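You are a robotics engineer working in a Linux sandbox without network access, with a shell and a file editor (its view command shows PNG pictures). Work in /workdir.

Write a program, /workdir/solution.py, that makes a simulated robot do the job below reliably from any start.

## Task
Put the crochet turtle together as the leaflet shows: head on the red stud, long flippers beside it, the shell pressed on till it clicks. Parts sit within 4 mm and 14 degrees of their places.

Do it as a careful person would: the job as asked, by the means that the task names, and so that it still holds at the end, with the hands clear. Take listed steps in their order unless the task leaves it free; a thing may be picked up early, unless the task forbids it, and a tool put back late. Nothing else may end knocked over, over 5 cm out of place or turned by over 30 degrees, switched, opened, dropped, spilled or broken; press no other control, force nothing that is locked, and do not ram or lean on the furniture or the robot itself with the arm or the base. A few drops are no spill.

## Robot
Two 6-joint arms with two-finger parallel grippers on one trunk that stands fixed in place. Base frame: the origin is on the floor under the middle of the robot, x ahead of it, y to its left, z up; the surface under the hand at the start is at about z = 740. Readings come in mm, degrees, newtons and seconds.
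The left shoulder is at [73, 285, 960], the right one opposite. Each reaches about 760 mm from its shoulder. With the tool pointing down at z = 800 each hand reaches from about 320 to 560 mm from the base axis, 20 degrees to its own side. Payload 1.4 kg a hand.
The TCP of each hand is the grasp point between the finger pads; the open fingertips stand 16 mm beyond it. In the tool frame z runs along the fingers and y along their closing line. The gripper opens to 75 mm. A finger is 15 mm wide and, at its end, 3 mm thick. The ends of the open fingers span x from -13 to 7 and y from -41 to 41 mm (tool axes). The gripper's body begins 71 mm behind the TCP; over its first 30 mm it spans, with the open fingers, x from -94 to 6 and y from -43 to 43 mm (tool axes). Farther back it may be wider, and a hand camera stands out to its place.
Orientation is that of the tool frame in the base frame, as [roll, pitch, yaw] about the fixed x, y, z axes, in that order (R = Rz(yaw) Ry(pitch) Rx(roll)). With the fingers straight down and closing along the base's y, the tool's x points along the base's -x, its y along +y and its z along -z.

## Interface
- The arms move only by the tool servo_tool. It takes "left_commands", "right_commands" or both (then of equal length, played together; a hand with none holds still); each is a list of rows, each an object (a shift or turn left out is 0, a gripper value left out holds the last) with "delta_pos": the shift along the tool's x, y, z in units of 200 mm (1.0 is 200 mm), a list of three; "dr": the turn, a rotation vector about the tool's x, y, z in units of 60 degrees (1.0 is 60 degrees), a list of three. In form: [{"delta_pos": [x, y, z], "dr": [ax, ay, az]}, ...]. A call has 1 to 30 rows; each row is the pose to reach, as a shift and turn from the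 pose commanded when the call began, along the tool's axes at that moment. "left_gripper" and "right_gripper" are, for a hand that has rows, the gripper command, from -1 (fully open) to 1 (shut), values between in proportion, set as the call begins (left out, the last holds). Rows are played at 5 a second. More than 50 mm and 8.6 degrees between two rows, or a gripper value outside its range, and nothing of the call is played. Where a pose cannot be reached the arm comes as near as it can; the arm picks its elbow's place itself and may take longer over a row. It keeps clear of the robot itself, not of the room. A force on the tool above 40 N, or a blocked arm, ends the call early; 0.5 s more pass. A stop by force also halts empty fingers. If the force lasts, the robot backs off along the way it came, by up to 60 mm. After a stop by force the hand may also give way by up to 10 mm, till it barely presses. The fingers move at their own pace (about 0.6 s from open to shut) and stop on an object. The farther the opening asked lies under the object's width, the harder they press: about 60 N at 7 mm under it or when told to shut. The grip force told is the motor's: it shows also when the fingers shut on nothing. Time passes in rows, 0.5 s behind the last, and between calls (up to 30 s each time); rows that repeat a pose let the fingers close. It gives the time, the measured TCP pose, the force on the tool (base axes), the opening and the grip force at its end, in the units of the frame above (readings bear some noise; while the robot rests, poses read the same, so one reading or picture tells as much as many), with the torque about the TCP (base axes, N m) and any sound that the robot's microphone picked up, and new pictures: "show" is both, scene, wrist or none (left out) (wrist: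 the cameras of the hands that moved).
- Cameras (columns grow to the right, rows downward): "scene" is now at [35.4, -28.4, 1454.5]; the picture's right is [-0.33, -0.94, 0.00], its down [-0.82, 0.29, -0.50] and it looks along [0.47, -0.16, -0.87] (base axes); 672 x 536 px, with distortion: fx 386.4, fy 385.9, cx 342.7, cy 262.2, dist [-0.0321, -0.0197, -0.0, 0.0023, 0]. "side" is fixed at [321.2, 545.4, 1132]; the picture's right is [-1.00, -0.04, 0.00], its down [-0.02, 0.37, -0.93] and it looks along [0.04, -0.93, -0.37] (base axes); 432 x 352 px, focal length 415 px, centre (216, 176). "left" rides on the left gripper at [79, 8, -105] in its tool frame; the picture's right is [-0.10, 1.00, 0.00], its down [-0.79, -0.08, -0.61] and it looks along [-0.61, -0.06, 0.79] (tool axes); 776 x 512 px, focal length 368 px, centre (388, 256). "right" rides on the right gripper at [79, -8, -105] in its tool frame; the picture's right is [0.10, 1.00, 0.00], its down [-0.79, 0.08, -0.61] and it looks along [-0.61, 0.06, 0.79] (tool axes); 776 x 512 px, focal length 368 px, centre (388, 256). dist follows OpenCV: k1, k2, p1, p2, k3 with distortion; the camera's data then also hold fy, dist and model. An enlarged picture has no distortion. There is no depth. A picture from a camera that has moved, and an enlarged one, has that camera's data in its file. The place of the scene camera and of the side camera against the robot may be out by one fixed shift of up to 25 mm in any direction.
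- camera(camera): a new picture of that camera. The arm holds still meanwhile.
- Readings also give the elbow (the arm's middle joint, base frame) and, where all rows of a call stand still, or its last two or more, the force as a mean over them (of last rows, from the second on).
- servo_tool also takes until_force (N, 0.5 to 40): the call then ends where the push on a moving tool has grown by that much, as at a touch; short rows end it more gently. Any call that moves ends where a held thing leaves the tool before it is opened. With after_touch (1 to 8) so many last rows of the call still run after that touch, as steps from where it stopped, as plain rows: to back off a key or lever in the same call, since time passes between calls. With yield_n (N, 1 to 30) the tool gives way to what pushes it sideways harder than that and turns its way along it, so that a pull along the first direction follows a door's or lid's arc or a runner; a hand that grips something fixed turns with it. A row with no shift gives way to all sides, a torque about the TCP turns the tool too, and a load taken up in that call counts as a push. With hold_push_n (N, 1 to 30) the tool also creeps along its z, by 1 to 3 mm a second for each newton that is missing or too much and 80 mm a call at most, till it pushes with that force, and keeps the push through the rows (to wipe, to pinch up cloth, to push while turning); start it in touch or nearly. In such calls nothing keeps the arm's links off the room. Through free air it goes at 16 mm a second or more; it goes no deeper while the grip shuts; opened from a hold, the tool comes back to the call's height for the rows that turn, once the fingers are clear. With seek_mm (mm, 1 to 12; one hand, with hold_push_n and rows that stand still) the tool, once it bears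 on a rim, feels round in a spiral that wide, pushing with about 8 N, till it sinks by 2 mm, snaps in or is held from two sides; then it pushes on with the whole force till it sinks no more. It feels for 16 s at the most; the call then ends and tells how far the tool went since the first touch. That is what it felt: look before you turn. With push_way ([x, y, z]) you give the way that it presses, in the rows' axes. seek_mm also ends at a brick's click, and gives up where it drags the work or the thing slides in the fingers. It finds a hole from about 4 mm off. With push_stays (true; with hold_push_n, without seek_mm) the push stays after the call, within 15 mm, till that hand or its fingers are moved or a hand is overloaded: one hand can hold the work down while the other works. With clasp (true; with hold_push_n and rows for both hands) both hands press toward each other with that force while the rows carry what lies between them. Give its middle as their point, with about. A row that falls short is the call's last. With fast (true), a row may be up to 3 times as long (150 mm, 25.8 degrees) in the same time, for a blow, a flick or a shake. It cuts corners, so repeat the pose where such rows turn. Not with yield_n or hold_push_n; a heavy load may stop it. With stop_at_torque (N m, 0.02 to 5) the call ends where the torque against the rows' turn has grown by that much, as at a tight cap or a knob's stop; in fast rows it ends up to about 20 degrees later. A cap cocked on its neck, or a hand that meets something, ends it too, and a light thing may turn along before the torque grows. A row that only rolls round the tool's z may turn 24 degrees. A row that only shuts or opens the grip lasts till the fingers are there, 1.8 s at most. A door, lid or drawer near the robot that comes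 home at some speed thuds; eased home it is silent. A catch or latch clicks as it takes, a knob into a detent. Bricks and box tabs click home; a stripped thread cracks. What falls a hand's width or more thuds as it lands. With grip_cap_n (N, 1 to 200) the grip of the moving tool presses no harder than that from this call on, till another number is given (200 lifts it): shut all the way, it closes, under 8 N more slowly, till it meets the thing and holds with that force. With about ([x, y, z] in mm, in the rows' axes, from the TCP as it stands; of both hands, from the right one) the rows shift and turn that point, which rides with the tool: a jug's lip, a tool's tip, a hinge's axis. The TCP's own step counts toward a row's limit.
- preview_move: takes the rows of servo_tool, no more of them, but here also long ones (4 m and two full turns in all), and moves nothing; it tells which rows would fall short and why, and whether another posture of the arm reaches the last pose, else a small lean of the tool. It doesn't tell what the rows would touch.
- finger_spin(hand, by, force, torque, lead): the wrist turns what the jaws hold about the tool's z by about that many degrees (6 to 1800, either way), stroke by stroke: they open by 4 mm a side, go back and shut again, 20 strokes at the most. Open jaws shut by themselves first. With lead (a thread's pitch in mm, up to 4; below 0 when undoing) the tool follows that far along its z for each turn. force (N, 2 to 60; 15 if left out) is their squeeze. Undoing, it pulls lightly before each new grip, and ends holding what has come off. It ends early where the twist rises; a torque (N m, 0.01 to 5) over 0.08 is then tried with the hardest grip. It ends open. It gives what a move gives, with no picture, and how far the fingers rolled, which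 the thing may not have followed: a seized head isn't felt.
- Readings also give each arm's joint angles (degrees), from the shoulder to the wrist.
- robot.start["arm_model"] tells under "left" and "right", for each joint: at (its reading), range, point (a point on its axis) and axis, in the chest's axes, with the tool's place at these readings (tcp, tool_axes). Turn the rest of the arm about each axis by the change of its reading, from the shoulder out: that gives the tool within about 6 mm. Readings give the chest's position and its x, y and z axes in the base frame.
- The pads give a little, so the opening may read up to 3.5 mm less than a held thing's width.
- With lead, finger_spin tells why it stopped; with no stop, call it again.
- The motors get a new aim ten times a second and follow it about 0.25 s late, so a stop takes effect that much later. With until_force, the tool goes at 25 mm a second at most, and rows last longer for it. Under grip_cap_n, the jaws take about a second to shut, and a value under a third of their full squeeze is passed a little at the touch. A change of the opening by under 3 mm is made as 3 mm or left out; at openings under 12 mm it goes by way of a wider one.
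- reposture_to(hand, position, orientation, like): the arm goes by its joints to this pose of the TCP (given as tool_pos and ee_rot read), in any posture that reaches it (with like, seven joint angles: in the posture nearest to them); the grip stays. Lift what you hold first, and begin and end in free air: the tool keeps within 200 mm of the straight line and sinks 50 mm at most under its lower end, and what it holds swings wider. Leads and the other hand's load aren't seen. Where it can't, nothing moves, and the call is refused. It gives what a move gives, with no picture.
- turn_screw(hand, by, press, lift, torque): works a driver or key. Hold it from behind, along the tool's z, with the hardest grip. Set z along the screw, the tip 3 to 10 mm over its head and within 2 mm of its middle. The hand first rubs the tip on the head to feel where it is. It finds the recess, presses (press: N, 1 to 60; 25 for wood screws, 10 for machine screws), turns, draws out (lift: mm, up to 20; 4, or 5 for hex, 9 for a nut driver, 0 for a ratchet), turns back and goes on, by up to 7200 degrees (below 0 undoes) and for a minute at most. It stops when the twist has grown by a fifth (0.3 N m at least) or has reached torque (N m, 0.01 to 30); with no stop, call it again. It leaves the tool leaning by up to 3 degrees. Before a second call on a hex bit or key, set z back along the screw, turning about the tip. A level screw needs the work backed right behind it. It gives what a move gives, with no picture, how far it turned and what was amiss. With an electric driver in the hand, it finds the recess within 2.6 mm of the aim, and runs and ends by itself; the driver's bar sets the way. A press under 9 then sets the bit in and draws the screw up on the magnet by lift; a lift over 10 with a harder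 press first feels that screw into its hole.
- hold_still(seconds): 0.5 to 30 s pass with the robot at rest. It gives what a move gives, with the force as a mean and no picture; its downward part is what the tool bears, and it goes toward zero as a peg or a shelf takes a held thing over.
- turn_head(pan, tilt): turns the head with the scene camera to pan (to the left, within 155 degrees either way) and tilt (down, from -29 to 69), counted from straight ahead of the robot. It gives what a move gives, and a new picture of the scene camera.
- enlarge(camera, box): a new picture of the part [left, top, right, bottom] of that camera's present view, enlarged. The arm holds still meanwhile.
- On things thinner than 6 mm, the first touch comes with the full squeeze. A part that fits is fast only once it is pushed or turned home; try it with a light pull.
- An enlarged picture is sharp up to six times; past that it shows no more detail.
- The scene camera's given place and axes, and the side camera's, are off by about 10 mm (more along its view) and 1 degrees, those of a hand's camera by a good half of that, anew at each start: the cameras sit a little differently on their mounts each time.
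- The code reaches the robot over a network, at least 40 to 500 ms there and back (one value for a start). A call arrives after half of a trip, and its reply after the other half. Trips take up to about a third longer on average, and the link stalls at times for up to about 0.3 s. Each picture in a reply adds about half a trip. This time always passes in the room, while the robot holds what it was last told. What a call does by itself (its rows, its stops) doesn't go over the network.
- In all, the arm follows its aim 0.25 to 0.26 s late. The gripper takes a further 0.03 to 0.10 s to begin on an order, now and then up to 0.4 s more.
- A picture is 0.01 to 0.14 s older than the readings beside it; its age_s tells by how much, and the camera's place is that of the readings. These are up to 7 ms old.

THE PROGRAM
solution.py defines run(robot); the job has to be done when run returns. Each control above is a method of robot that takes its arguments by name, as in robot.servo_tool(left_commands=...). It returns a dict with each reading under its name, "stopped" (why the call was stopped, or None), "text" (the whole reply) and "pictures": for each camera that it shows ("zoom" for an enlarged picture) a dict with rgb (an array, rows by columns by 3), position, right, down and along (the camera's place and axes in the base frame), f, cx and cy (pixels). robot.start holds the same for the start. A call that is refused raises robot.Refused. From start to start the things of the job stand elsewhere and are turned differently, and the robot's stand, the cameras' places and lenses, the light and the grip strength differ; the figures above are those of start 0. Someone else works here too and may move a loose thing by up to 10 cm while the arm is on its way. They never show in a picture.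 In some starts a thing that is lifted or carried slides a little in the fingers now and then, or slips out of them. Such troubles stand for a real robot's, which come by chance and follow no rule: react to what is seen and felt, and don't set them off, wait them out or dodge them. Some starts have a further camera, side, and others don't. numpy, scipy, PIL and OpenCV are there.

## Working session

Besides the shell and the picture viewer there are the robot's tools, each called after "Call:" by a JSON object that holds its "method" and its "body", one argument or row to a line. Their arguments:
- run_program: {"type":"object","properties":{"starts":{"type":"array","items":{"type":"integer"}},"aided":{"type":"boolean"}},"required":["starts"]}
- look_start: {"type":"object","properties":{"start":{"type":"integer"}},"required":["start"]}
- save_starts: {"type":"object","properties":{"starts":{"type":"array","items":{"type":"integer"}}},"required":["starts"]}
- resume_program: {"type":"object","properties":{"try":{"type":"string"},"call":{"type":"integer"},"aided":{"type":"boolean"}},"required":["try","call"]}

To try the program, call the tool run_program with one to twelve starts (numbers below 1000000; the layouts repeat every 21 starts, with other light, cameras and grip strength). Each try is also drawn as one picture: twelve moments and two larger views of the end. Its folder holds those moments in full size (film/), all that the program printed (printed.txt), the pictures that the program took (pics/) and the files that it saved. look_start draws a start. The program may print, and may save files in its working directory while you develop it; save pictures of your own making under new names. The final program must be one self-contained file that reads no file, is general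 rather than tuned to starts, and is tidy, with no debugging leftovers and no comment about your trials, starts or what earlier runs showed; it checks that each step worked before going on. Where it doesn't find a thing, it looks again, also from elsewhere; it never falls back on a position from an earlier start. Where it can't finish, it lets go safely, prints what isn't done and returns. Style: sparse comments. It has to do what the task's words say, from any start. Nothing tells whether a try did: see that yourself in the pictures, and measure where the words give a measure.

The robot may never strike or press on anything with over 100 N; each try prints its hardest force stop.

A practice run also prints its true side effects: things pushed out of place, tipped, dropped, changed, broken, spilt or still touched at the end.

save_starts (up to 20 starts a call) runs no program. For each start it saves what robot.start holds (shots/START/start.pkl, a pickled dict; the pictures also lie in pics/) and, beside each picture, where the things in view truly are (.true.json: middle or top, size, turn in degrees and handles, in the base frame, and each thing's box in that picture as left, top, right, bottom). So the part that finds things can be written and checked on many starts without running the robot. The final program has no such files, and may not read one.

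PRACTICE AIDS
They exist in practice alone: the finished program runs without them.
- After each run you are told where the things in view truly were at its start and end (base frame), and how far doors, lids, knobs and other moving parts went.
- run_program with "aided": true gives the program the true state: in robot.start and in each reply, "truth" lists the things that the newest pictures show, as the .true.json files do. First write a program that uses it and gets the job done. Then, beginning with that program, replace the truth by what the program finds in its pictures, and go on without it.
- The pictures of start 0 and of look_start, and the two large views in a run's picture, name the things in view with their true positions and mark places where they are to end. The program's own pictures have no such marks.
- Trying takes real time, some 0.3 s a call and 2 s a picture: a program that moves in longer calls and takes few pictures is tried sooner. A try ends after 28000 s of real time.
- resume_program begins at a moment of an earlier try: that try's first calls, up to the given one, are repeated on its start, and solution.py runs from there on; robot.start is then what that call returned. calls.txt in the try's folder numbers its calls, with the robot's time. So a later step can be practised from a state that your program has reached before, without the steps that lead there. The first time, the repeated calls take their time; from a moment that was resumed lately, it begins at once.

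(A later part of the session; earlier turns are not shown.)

```bash
cd /workdir && cat src/c_hand.py src/d_table.py
```

```text
# The arms

DOWN = turn(y=180)


class Hand:
    """One arm. Its poses are true ones: readings corrected by the calibration."""

    def __init__(self, robot, name):
        self.robot, self.name, self.calibration = robot, name, Calibration()
        arm = robot.start["arm_model"][name]
        joints = [i for i, (low, high) in enumerate(arm["range"]) if high > low]
        point, tool = np.array(arm["point"])[joints], np.array(arm["tool_axes"])
        wrist = point[5] + tool[2] * ((point[4] - point[5]) @ tool[2])
        self.base = np.r_[point[0, :2], point[1, 2]] + robot.start["chest position"]
        self.reach_out = norm((point[1] - point[0])[:2])
        self.links = norm(point[2] - point[1]), norm(point[3] - point[2]), norm(wrist - point[3])
        self.tip = tool @ (arm["tcp"] - wrist) * [1, 0, 1]
        self.note(robot.start)
        self.aim = self.read
        # Limits in the geometric angles of joints(); the elbow keeps off its stretched pose.
        spare = np.array(arm["range"])[joints] - np.array(arm["at"])[joints, None]
        self.limits = self.joints(self.read)[:, None] + spare
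        self.limits[0], self.limits[4], self.limits[5] = (-110, 110), (-85, 85), arm["range"][joints[5]]
        self.limits[2, 0] = 19
        self.whole = robot.start["pictures"][name]
        self.mount, self.certainty = inv(self.read) @ told_pose(self.whole), 0.4
        self.rest = shift(330, self.base[1], 1130) @ turn(y=-50) @ DOWN
        self.load = self.held = self.clarity = self.taken_at = None
        self.clicked = self.shut = False

    def note(self, reply):
        R = Rotation.from_euler("xyz", reply[self.name + "_ee_rot"], degrees=True).as_matrix()
        self.read = frame(R, reply[self.name + "_tool_pos"])
        self.opening, self.force = reply[self.name + "_opening"], reply[self.name + "_ft_force"]

    def wrist(self, T):
        return T[..., :3, 3] - T[..., :3, :3] @ self.tip - self.base

    def joints(self, T):
        """Inverse kinematics for a pose or a stack of poses."""
        w, x, z = self.wrist(T), T[..., :3, 0], T[..., :3, 2]
        swing = np.arctan2(w[..., 1], w[..., 0])
        c, s = np.cos(swing), np.sin(swing)
        pitch = np.arctan2(z[..., 0] * c + z[..., 1] * s, z[..., 2]) % (2 * np.pi)
        side = np.arcsin(z[..., 0] * s - z[..., 1] * c)
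        hinge = np.stack([np.cos(pitch) * c, np.cos(pitch) * s, -np.sin(pitch)], -1)
        roll = np.arctan2((np.cross(hinge, x) * z).sum(-1), (hinge * x).sum(-1))
        upper, fore, last = self.links
        r = np.hypot(w[..., 0], w[..., 1]) - self.reach_out - last * np.sin(pitch)
        h = w[..., 2] - last * np.cos(pitch)
        elbow = np.arccos(np.clip((r * r + h * h - upper ** 2 - fore ** 2) / (2 * upper * fore), -1, 1))
        shoulder = np.arctan2(r, h) - np.arctan2(fore * np.sin(elbow), upper + fore * np.cos(elbow))
        return np.degrees(np.stack([swing, shoulder, elbow, pitch - shoulder - elbow, side, roll], -1))

    def outline(self, T, points):
        """Points of the tool at each pose, and with them the side of the forearm that faces the wall."""
        q = np.radians(self.joints(T))
        swing, pitch = q[..., 0], q[..., 1:4].sum(-1)
        link = np.stack([np.sin(pitch) * np.cos(swing), np.sin(pitch) * np.sin(swing), np.cos(pitch)], -1)
        forearm = self.base + self.wrist(T) - self.links[2] * link - [0, 75, 0]
        return np.concatenate([apply(T, points), forearm[..., None, :]], -2)

    def chain(self, q):
        """The tool's pose, and a point and the direction of each joint's axis."""
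        steps = [self.base, (self.reach_out, 0, 0), *[(0, 0, link) for link in self.links], (0, 0, 0)]
        T, points, axes = np.eye(4), [], []
        for step, axis, angle in zip(steps, (2, 1, 1, 1, 0, 2), q):
            T = T @ frame(rot(np.eye(3)[axis] * angle), step)
            points.append(T[:3, 3])
            axes.append(T[:3, axis])
        return T @ shift(*self.tip), np.array(points), np.array(axes)

    def corrected(self, T, sign=1):
        q = self.joints(T)
        return self.chain(q + sign * self.calibration.offsets)[0] @ inv(self.chain(q)[0]) @ T

    @property
    def pose(self):
        return self.corrected(self.read)

    @property
    def lead(self):
        """How far the aim runs ahead of the soft arm."""
        return (self.aim - self.read)[:3, 3]

    def within_reach(self, T):
        q = self.joints(T)
        return self.chain(q + (8 - q[2]) * np.array([0, -0.5, 1, -0.5, 0, 0]))[0] if q[2] < 8 else T

    def spare(self, T):
        """Degrees left to the nearest joint limit."""
        q = self.joints(T)
        read = q - self.calibration.offsets
        left = np.minimum(read - self.limits[:, 0], self.limits[:, 1] - read)
        left[..., 2] = np.minimum(left[..., 2], q[..., 2] - self.limits[2, 0]) / 1.4
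        return left.min(-1)

    def play(self, poses, opening=None, **options):
        """Plays poses, given as the robot reads them."""
        if opening is not None:
            options[self.name + "_gripper"] = float(np.clip(1 - opening / 37.5, -1, 1))
            self.shut = opening == 0
        for i in range(0, len(poses), 22):
            chunk = [self.within_reach(T) for T in poses[i:i + 22]]
            rows = [dict(delta_pos=(T[:3, 3] / 200).tolist(), dr=(rotvec(T) / 60).tolist())
                    for T in inv(self.aim) @ chunk]
            reply = self.robot.servo_tool(**{self.name + "_commands": rows}, **options)
            self.note(reply)
            self.aim = self.read if reply["stopped"] or "out of reach" in reply["text"] else chunk[-1]
            if "out of reach" in reply["text"]: debug('SHORT', reply["text"][reply["text"].index("out of reach"):][:200])  # DEBUG
            if reply.get("heard"): debug('HEARD', reply["heard"])  # DEBUG
            self.clicked |= any(sound in str(reply.get("heard")) for sound in ("snap", "click"))
            if reply["stopped"]:
                raise Trouble(f"the {self.name} arm was stopped: {reply['stopped']}")
            if "leant on" in reply["text"]:
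                raise Trouble(f"the {self.name} arm touched something")

    def between(self, a, b, pace):
        """Rows from a to b, with the wrist on an arc round the shoulder."""
        qa, qb, wa, wb = self.joints(a), self.joints(b), self.wrist(a), self.wrist(b)
        dq = qb - qa
        angle = np.hypot(abs(dq[0]) + abs(dq[5]), abs(dq[1:4].sum()) + abs(dq[4]))
        count = int(max((norm(wb - wa) + 1.5 * angle) / pace, angle / 7.5)) + 1
        rows = []
        for t in np.arange(1, count) / count:
            q = qa + t * dq
            R = self.chain(q)[0][:3, :3]
            r = (1 - t) * norm(wa[:2]) + t * norm(wb[:2])
            w = np.array([r * np.cos(np.radians(q[0])), r * np.sin(np.radians(q[0])), wa[2] + t * (wb[2] - wa[2])])
            rows.append(frame(R, self.base + w + R @ self.tip))
        return rows + [b]

    def path(self, poses, pace):
        return [T for a, b in zip(poses, poses[1:]) for T in self.between(a, b, pace)]

    def go(self, *targets, pace=30, opening=None):
        rows = self.path([self.aim] + [self.corrected(T, -1) for T in targets], pace)
        self.play(rows + rows[-1:], opening)
        if norm((self.read - rows[-1])[:3, 3]) > 30:
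            raise Trouble(f"the {self.name} arm fell short")

    def drawn_in(self, T):
        """The same posture of the wrist, in the middle of the arm's working space."""
        w = self.wrist(T)
        swing = turn(z=-22 * np.sign(self.base[1]) - self.joints(T)[0])
        inward = np.r_[w[:2], 0] * (340 / norm(w[:2]) - 1)
        return shift(*self.base) @ swing @ shift(*inward - self.base) @ T

    def nudge(self, T, point=(0, 0, 0), pace=4, opening=None):
        """Turns and shifts the aim by what the tool lacks to the pose T, exactly so for one point of it."""
        want = self.corrected(T, -1)
        R = want[:3, :3] @ self.read[:3, :3].T
        goal = frame(R, apply(want, point) - R @ apply(self.read, point)) @ self.aim
        self.play(self.between(self.aim, goal, pace) + [goal], opening)

    def creep(self, step, pace=4):
        goal = shift(*step) @ self.aim
        self.play(self.between(self.aim, goal, pace) + [goal])

    def settle(self, T, point=(0, 0, 0), within=(1, 1), tries=4):
        """Works against the joints' friction till a point of the tool is in place, across and in height."""
        for _ in range(tries):
            miss = apply(T, point) - apply(self.pose, point)
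            if norm(miss) > 25 or norm(miss[:2]) < within[0] and abs(miss[2]) < within[1]:
                break
            self.creep(0.8 * miss)

    def grip(self, opening, rows=3, **options):
        self.play([self.aim] * rows, opening, **options)

    def look(self, points):
        picture = zoom(self.robot, self.name, self.whole, apply(inv(self.pose @ self.mount), points))
        return View(picture, self.pose @ self.mount)

    def fingers(self):
        return finger_model(self.opening), self.pose

    def calibrate(self):
        """Finds where the camera sits from the outline of the open fingers; returns whether that was clear."""
        view = self.look(apply(self.pose, bar(-40, 15, 70, -30, 25)))
        model, slack = finger_model(self.opening), (12, 12, 12, 0.4, 0.4, 0.4)
        for (x, y), z in product([(0, 0), (6, 0), (-6, 0), (0, 6), (0, -6)], (0, 10, -10, 20, -20)):
            T, _ = view.fit(model, view.pose @ shift(x, y, z) @ view.back @ self.pose, (12, 8, 5), slack)
            T, score = view.fit(model, T, (4, 2.5, 1.5, 0.9), slack)
            if score > self.certainty:
                self.mount, self.certainty = inv(T) @ view.pose, score
            if score > 0.58:
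                break
        debug('calibrate', self.name, self.certainty, self.mount[:3, 3])  # DEBUG
        return self.certainty > 0.54

    def learn(self, name, T, noise):
        """Feeds a sighting to the calibration and returns it as it reads afterwards."""
        relative = inv(self.pose) @ T
        _, points, axes = self.chain(self.joints(self.pose))
        J = np.c_[np.radians(np.cross(axes, T[:3, 3] - points)), axes].T
        self.calibration.update(name, T, J, noise)
        return self.pose @ relative


# Surveying the table

# Circles x, radius and height that cover each part.
FOOTPRINTS = dict(head=[(0, 10, 17), (15, 8, 17), (43, 20, 38), (53, 20, 38)],
                  long=[(0, 9, 17), (15, 7, 17), (38, 15, 20), (55, 16, 20), (75, 14, 19)],
                  short=[(0, 9, 17), (15, 7, 17), (38, 15, 21), (48, 15, 21)],
                  tail=[(0, 9, 17), (15, 7, 17), (33, 11, 17), (46, 9, 16), (59, 6, 13)],
                  belly=[(0, 60, 23), (0, 11, 35)], shell=[(0, 63, 20), (0, 50, 33), (0, 32, 40), (0, 15, 61)])
# Hues of the top view, relative to the table's wood.
HUES = dict(wood=(0, 0), green=(0.57, -0.53), white=(0.22, 0.35), teal=(1.22, 0.34), red=(-1.0, 0.5))
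CELL = 2.0
XS, YS = np.arange(140, 780, CELL), np.arange(-700, 460, CELL)
GRID = np.stack(np.broadcast_arrays(XS[:, None], YS, TABLE + 10), -1)
PLATE_FRONT, PLATE_TOP = 186, 852
UPRIGHT = (20, 20, 0.5, 0.3, 0.3, 20)


class Part:
    def __init__(self, kind, pose):
        self.kind, self.pose, self.name, self.model = kind, pose, NAMES[kind], MODELS[kind]

    def circles(self):
        return np.array([[*apply(self.pose, (x, 0, high)), r] for x, r, high in FOOTPRINTS[self.kind]])

    def skirt(self):
        """Points round the part's foot, in its own frame."""
        return np.concatenate([lathe([(r, 0)], x, n=int(6 + r / 3)) for x, r, _ in FOOTPRINTS[self.kind]])

    def middle(self):
        return apply(self.pose, self.skirt()).mean(0)


def limb_at(belly, seat):
    return Part(seat[0], belly @ seat_pose(seat[1]))


def gap(points, parts):
    """How far each set of points keeps from the parts."""
    least = np.full(points.shape[:-2], 1e3)
    for x, y, top, r in (circle for part in parts for circle in part.circles()):
        across = np.hypot(points[..., 0] - x, points[..., 1] - y) - r
        least = np.minimum(least, np.maximum(across, points[..., 2] - top).min(-1))
    return least


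def top_view(views):
    """A mask over GRID for each hue; later pictures cover earlier ones."""
    label = np.full(GRID.shape[:2], -1)
    for view in views:
        q, depth = view.project(np.eye(4), GRID)
        tint = tint_of(view.sample(q))
        seen = view.inside(q) & (depth > 50)
        seen &= tint[..., 0] > np.median(tint[seen][:, 0]) - 2
        core = seen & (abs(GRID[..., 0] - 400) < 130) & (abs(GRID[..., 1]) < 400)
        hue = tint[seen][:, 1:] - np.median(tint[core][:, 1:], axis=0)
        label[seen] = norm(hue[:, None] - np.array(list(HUES.values())), axis=2).argmin(1)
    return {name: label == i for i, name in enumerate(HUES)}


def share(mask, points):
    """The share of each set of points that falls on the mask."""
    i = np.clip(np.rint((points[..., 0] - XS[0]) / CELL), 0, len(XS) - 1).astype(int)
    j = np.clip(np.rint((points[..., 1] - YS[0]) / CELL), 0, len(YS) - 1).astype(int)
    return mask[i, j].mean(-1)


class Table:
    """The parts in the given views, and the table's bounds: wall, near edge and the leaflets' foot.

    The belly's last known pose stands in for it while other parts hide it or its red stud.
    """

    def __init__(self, views, filled, last_belly=None):
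        self.wood = top_view(views)["wood"]
        labels, _ = ndimage.label(ndimage.binary_opening(self.wood, np.ones((5, 5))))
        top = labels == np.bincount(labels.ravel(), labels.ravel() > 0).argmax()
        self.near = np.median(XS[top[:, abs(YS) < 300].argmax(0)])
        self.wall = np.percentile(YS[top[abs(XS - self.near - 160) < 130].argmax(1)], 65)
        self.far = ndimage.grey_opening(ndimage.grey_closing((top * XS[:, None]).max(0), 70), 50)
        self.far[YS < self.wall + 30] = np.interp(self.wall + 30, YS, self.far)
        self.filled, self.last_belly = filled, last_belly
        self.belly, self.shell, self.seated, self.loose = None, None, {}, []
        self.add(views)

    def add(self, views):
        """Adds the missing parts that these views show."""
        inside = (GRID[..., 0] > self.near) & (GRID[..., 0] < self.far) & (GRID[..., 1] > self.wall)
        self.views, self.masks = views, {name: mask & inside for name, mask in top_view(views).items()}
        self.shell = self.shell or self.find_shell()
        self.belly = self.belly or self.find_belly()
        if self.belly:
            for seat in self.filled:
                limb = limb_at(self.belly.pose, seat)
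                green = share(self.masks["green"], apply(limb.pose, lathe([(3, 0), (7, 0)], 43)))
                if green > 0.3 or self.covered(limb):
                    self.seated.setdefault(seat, limb)
            self.loose += self.find_limbs()
        for limb in self.loose:
            if gap(limb.middle()[None], self.parts(limb, self.shell)) < 4:
                limb.pose = shift(z=18) @ level(limb.pose)

    def complete(self):
        return len(self.parts()) == len(SEATS) + 2

    def covered(self, part):
        return bool(self.shell) and gap(apply(part.pose, part.skirt()), [self.shell]) < -15

    def leaning(self, part):
        """Whether a part may rest on or against another."""
        return gap(apply(level(part.pose), part.skirt()), self.parts(part)) < 3

    def parts(self, *without):
        parts = [self.belly, self.shell, *self.seated.values(), *self.loose]
        return [part for part in parts if part and part not in without]

    def view_of(self, T):
        return min(self.views, key=lambda view: abs(view.project(T, (0, 0, 0))[0] / view.size - 0.5).max())

    def match(self, kind, T, slack=UPRIGHT):
        return self.view_of(T).fit(MODELS[kind], T, (8, 5, 3, 2, 1.5), slack)

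    def disc_of(self, mask, radius, least):
        kernel = cv2.getStructuringElement(cv2.MORPH_ELLIPSE, (int(radius / CELL) * 2 + 1,) * 2)
        cover = cv2.filter2D(mask.astype(np.float32), -1, kernel / kernel.sum())
        return GRID.reshape(-1, 3)[cover.argmax(), :2] if cover.max() > least else None

    def find_belly(self):
        centre = self.disc_of(self.masks["white"] | self.masks["red"], 58, 0.55)
        if centre is not None:
            poses = [flat(*centre, yaw) for yaw in range(0, 360, 4)]
            stud = lathe([(2, 0), (4, 0), (7, 0)], STUD_RING, n=8)
            red = share(self.masks["red"], np.array([apply(T, stud) for T in poses]))
            if red.max() > 0.1:
                return Part("belly", self.match("belly", poses[red.argmax()])[0])
        if self.last_belly is not None:
            last = Part("belly", self.last_belly)
            if self.covered(last) or centre is not None and norm(centre - last.pose[:2, 3]) < 20:
                return last

    def find_shell(self):
        centre = self.disc_of(self.masks["teal"] & (GRID[..., 1] < 400), 62, 0.55)
        if centre is not None:
            return Part("shell", flat(*self.match("shell", flat(*centre, 0))[0][:2, 3], 0))

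    def find_limbs(self):
        """Lays each kind of limb, turned every way, on the green patches."""
        green = self.masks["green"]
        white = self.masks["white"] * np.where(gap(GRID[..., None, :], [self.belly]) < 0, 0.5, 1)
        centres = GRID[::2, ::2][(ndimage.distance_transform_edt(green) * CELL > 5)[::2, ::2]]
        guesses = []
        for kind in dict(SEATS):
            body = MODELS[kind].corners[0]
            rim = body[ConvexHull(body[:, :2]).vertices] * [1, 1, 0]
            middle = (rim.max(0) + rim.min(0)) / 2
            out = (rim - middle) / norm(rim - middle, axis=1)[:, None]
            tab = np.array([(x, y, 0) for x in (6, 10, 14, 18) for y in (-4, 0, 4)])
            for yaw in range(0, 360, 10):
                def on(mask, points):
                    return share(mask, centres[:, None] + apply(turn(z=yaw), points - middle))
                score = on(green, rim - 2 * out) - on(green, rim + 5 * out)
                score += 0.6 * on(self.masks["red"] if kind == "head" else white, tab)
                guesses += [(score[i], kind, *centres[i, :2], yaw, middle) for i in np.flatnonzero(score > 0.75)]
        limbs, taken = [], [*self.seated.values(), *self.loose]
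        for _, kind, x, y, yaw, middle in sorted(guesses, key=lambda guess: -guess[0]):
            wanted = sum(name == kind for name, _ in SEATS) - sum(limb.kind == kind for limb in taken)
            if wanted and gap(np.array([[x, y, TABLE]]), taken) > 3:
                taken.append(Part(kind, flat(x, y, yaw) @ shift(*-middle)))
                limbs.append(Part(kind, level(self.match(kind, taken[-1].pose)[0])))
        return limbs

    def room(self, points):
        """How far each set of points keeps from the wall, the leaning leaflets and the robot's plate."""
        x, y, z = np.moveaxis(points, -1, 0)
        leaflet = 0.8 * (np.interp(y, YS, self.far) + 0.55 * (z - TABLE) - x)
        plate = np.maximum(x - PLATE_FRONT, z - PLATE_TOP)
        return np.min([y - self.wall - 12, leaflet - 8, plate], axis=(0, -1))
```

```bash
cd /workdir && cat src/e_plan.py dev/inject.py dev/brief.sh
```

```text
# Planning

# Where each part is gripped: how far along it, its width there, the height of the fingertips.
GRIPS = dict(head=(47, 42, 9.5), long=(47, 31, 3.5), short=(43, 30, 3.5), tail=(35, 20, 3),
             belly=(0, 21, 13), shell=(0, 28, 42), tab=(12, 13, 8))
FINGERTIP, STAND_OFF = 12.5, 55
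LEANS = list(product((0, -15, 15, -30, 30), (0, -12, 12, -23, 23)))
Move = namedtuple("Move", "hand grasp part goal seat", defaults=[None])


class Grasp:
    def __init__(self, kind, yaw=0, pitch=0, roll=0, by_tab=False):
        x, self.width, z = GRIPS["tab" if by_tab else kind]
        z += 6 * np.sin(np.radians(abs(pitch))) + self.width / 2 * np.sin(np.radians(abs(roll)))
        self.pose = shift(x, 0, z) @ turn(z=yaw) @ turn(x=roll) @ turn(y=pitch) @ DOWN @ shift(z=-FINGERTIP)
        self.opening = self.width + (11 if by_tab else 15)
        self.cost = abs(pitch) / 25 + abs(roll) / 7 + 2 * by_tab
        self.key = kind, yaw, pitch, roll, by_tab


def grasps(kind, leans=((0, 0),)):
    yaws = range(0, 360, 20) if kind in ("belly", "shell") else (0, 180)
    return [Grasp(kind, yaw, *lean) for lean in leans for yaw in yaws]


def tab_grasps(kind):
    """For a limb whose body is hemmed in. The head is too tall to pass under the backs of the fingers."""
    yaws = dict(belly=(), shell=(), head=(180,)).get(kind, (0, 180))
    return [Grasp(kind, yaw, *lean, by_tab=True) for lean in LEANS[::5] for yaw in yaws]


def hand_outline(opening):
    """Points on the fingers, the gripper's body, the camera and the wrist."""
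    y = opening / 2
    half = np.array([(-6, y + 3, FINGERTIP), (6, y + 3, FINGERTIP), (0, y, FINGERTIP), (6, y + 8, -13),
                     (-28, y + 8, -13), (-40, y + 14, -29), (-51, y + 20, -45), (6, y + 20, -45), (-70, 30, -39),
                     (-94, 43, -57), (-94, 0, -57), (6, 43, -71), (100, 22, -105), (-44, 50, -166), (-94, 30, -166)])
    return np.r_[half, half * [1, -1, 1]]


def places(xs, ys, yaws):
    return np.array([flat(*place) for place in product(xs, ys, yaws)])


class Planner:
    """Chooses the next move. Costs count roughly in moves; inf stands for impossible."""

    def __init__(self, table, hands, failures):
        self.table, self.hands, self.failures = table, hands, failures
        self.todo = [seat for seat in SEATS if seat not in table.seated]

    def cost(self, hand, grasp, poses, obstacles=(), spare_needed=2):
        tools = poses @ grasp.pose
        spare = np.minimum(hand.spare(tools), hand.spare(tools @ shift(z=-STAND_OFF)))
        points = hand.outline(tools, hand_outline(grasp.opening))
        above = hand.outline(tools @ shift(z=-STAND_OFF), hand_outline(grasp.opening))
        clear = np.min([gap(points, obstacles), self.table.room(points), self.table.room(above)], axis=0)
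        cost = grasp.cost + np.maximum(0, 14 - spare) / 10 + np.maximum(0, 8 - clear) / 8
        cost += 0.7 * self.failures[hand.name, grasp.key]
        return np.where((spare > spare_needed) & (clear > -3), cost, np.inf)

    def ways(self, part, choice):
        """Cost, hand and grasp of the ways to take a part, the best first."""
        ways = [(self.cost(hand, grasp, part.pose, self.table.parts(part)), hand, grasp)
                for hand in self.hands for grasp in choice]
        return sorted((way for way in ways if way[0] < np.inf), key=lambda way: way[0])

    def seat_costs(self, bellies, seat, spare_needed=2):
        """For each hand, the cost of filling a seat with the belly at these poses."""
        poses = bellies @ seat_pose(seat[1])
        supported = (poses @ shift(x=50))[..., 0, 3] > self.table.near + 12
        fits = supported & (self.table.room(apply(poses, limb_at(np.eye(4), seat).skirt())) > 0)
        costs = [self.cost(hand, Grasp(seat[0]), poses, (), spare_needed) for hand in self.hands]
        return np.where(fits, costs, np.inf)

    def in_the_way(self, part, bellies, seats):
        """Whether a part lies so near the place of the belly or these limbs that fingers have no room."""
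        bodies, fingers = [self.table.belly.skirt()], [self.table.belly.skirt()]
        for seat in seats:
            limb, grasp = limb_at(np.eye(4), seat), Grasp(seat[0])
            bodies.append(apply(limb.pose, limb.skirt()))
            fingers.append(apply(limb.pose @ grasp.pose, hand_outline(grasp.opening)))
        bodies, fingers = (gap(apply(bellies, np.concatenate(points)), [part]) for points in (bodies, fingers))
        return (bodies < 16) | (fingers < 7)

    def relay(self, part, site):
        """Moves a part to a free spot, if possible one from which it can go straight to its seat."""
        table = self.table
        spots = places(np.arange(table.near + 15, 600, 25), np.arange(table.wall + 40, 400, 25), range(0, 360, 30))
        turtle = [Part("belly", site)] + [limb_at(site, seat) for seat in SEATS]
        obstacles = table.parts(part) + turtle
        skirts = apply(spots, part.skirt())
        free = (skirts[..., 0].min(1) > table.near + 10) & (table.room(skirts) > 12)
        free &= share(table.wood, skirts) > 0.8
        spots, clear = spots[free], gap(skirts[free], obstacles)
        spots, clear = spots[clear > 25], clear[clear > 25]
        ways = self.ways(part, grasps(part.kind, LEANS) + tab_grasps(part.kind))[:10]
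        if not ways or not len(spots):
            raise Trouble(f"no way to move the {part.name} was found")
        seats = [seat for seat in self.todo if seat[0] == part.kind][:1]
        finishers = self.seat_costs(site, seats[0]) if seats else [
            min(self.cost(hand, grasp, site) for grasp in grasps(part.kind)) for hand in self.hands]
        ready, onward = np.full(len(spots), 20.0), []
        for hand, finish in zip(self.hands, finishers):
            costs = [self.cost(hand, grasp, spots, obstacles, 6) for grasp in grasps(part.kind)]
            ready = np.minimum(ready, finish + (costs[0] if seats else np.min(costs, axis=0)))
            onward += costs
        value = np.min([ready] + [1.5 + cost + (cost + ready).min() for cost in onward], axis=0)
        value += np.maximum(0, 42 - clear) / 40
        value += sum(norm((spots - T)[:, :2, 3], axis=1) for T in (part.pose, site)) / 600
        totals = np.array([value + cost + self.cost(hand, grasp, spots, obstacles, 6) for cost, hand, grasp in ways])
        i, j = np.unravel_index(totals.argmin(), totals.shape)
        if totals[i, j] == np.inf:
            raise Trouble(f"no free spot for the {part.name} was found")
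        return Move(*ways[i][1:], part, spots[j])

    def move_belly(self):
        """Takes the bare belly to where its seats are within reach, after clearing that place."""
        table, belly = self.table, self.table.belly
        if table.seated:
            return self.relay(list(table.seated.values())[-1], belly.pose)
        sites = places(np.arange(table.near + 70, 500, 12), range(-180, 181, 20), range(0, 360, 8))
        costs = np.array([self.seat_costs(sites, seat, 6) for seat in SEATS])
        easiest = costs.min(1)
        total = np.minimum(easiest, 6).sum(0) + easiest[0]
        best = total.argsort()[:1500]
        sites, costs, total = sites[best], costs[..., best], total[best]
        others = table.parts(belly)
        for part in others:
            own = [i for i, seat in enumerate(SEATS) if seat[0] == part.kind]
            direct = np.zeros(len(sites), bool)
            for _, hand, _ in self.ways(part, [Grasp(part.kind)]):
                direct |= (costs[own, self.hands.index(hand)] < np.inf).any(0)
            total += 0.5 * ~direct + self.in_the_way(part, sites, SEATS) * (0.5 + 0.5 * direct if own else 2)
        total += norm((sites - belly.pose)[:, :2, 3], axis=1) / 300
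        ways = self.ways(belly, grasps("belly", LEANS[::5]))[:40]
        totals = np.array([total + cost + self.cost(hand, grasp, sites, (), 6) for cost, hand, grasp in ways])
        if not ways or totals.min() == np.inf:
            raise Trouble("no place for the belly was found")
        i, j = np.unravel_index(totals.argmin(), totals.shape)
        for part in others:
            if self.in_the_way(part, sites[j], []):
                return self.relay(part, sites[j])
        return Move(*ways[i][1:], belly, sites[j])

    def next_move(self):
        table, belly = self.table, self.table.belly.pose
        if any(table.covered(part) for part in table.parts(table.shell)):
            return self.relay(table.shell, belly)
        if not self.todo:
            return self.shell_move()
        costs = np.array([self.seat_costs(belly, seat, 0.5 if table.seated else 3) for seat in self.todo])
        debug('seat costs', costs.T.round(1).tolist())  # DEBUG
        if costs.min(1).max() == np.inf:
            return self.move_belly()
        seat, finish = self.todo[0], dict(zip(self.hands, costs[0]))
        blockers = [part for part in table.parts(table.belly, *table.seated.values())
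                    if self.in_the_way(part, belly, [seat])]
        limbs = [limb for limb in table.loose if limb.kind == seat[0]]
        if not limbs:
            raise Trouble(f"the {NAMES[seat[0]]} wasn't found")
        options = [(cost + finish[hand], Move(hand, grasp, limb, belly, seat))
                   for limb in limbs if set(blockers) <= {limb} and not table.leaning(limb)
                   for cost, hand, grasp in self.ways(limb, [Grasp(seat[0])])]
        cost, move = min(options, key=lambda option: option[0], default=(np.inf, None))
        return move if cost < costs[0].min() + 2 else self.relay((blockers or limbs)[0], belly)

    def shell_move(self):
        shell, belly = self.table.shell, self.table.belly.pose
        if not shell:
            raise Trouble("the shell wasn't found")
        goals = places(belly[:1, 3], belly[1:2, 3], range(0, 360, 10))
        options = []
        for cost, hand, grasp in self.ways(shell, grasps("shell")):
            rolls = abs(hand.joints(goals @ grasp.pose)[:, 5]) + abs(hand.joints(shell.pose @ grasp.pose)[5])
            totals = cost + self.cost(hand, grasp, shift(z=RIM_TOP) @ goals, (), 4) + rolls / 200
            options.append((totals.min(), Move(hand, grasp, shell, goals[totals.argmin()], "shell")))
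        cost, move = min(options, key=lambda option: option[0], default=(np.inf, None))
        return move if cost < 4 else self.relay(shell, belly)

_travel, _rng, _tried = Job.travel, [None], set()
def _dropping(self, hand, goal, opening=None):
    if _rng[0] is None:
        _rng[0] = np.random.default_rng(int(abs(sum(self.robot.start['left_tool_pos']) * 10)) + 1)
    if not hand.load or hand.load.kind in _tried or self.troubles:
        return _travel(self, hand, goal, opening)
    if _rng[0].random() > (0.7 if hand.load.kind == 'shell' else 0.3):
        return _travel(self, hand, goal, opening)
    _tried.add(hand.load.kind)
    play, part = hand.play, _rng[0].uniform(0.3, 1.1)
    def cut(poses, *a, **k):
        if norm((poses[-1] - hand.corrected(goal, -1))[:3, 3]) > 1:
            return play(poses, *a, **k)
        n = max(1, int(len(poses) * part))
        if hand.load.kind != 'belly':
            d = [norm((apply(hand.corrected(T) @ hand.held, hand.load.skirt()).mean(0) - self.table.belly.pose[:3, 3])[:2]) for T in poses]
            if min(d) < 90: n = int(np.argmin(d)) + 1
        play(poses[:n], *a, **k)
        debug('DROP', hand.load.kind, round(part, 2), six(hand.pose @ hand.held) - [0, 0, TABLE, 0, 0, 0])
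        play([hand.aim] * 2, hand.opening + 12)
        play([hand.aim] * 3, 0)
        raise Trouble('test drop')
    hand.play = cut
    try:
        _travel(self, hand, goal, opening)
    finally:
        del hand.play
Job.travel = _dropping
#!/bin/sh
for d in /workdir/runs/$1_start*; do echo == $d; grep -E "${2:-MOVE|Trouble|MISSED|SHORT|SLID|HEARD|LOOK|closed|finished|Not fit|calibrate|Error}" $d/printed.txt | cut -c1-170; done
```

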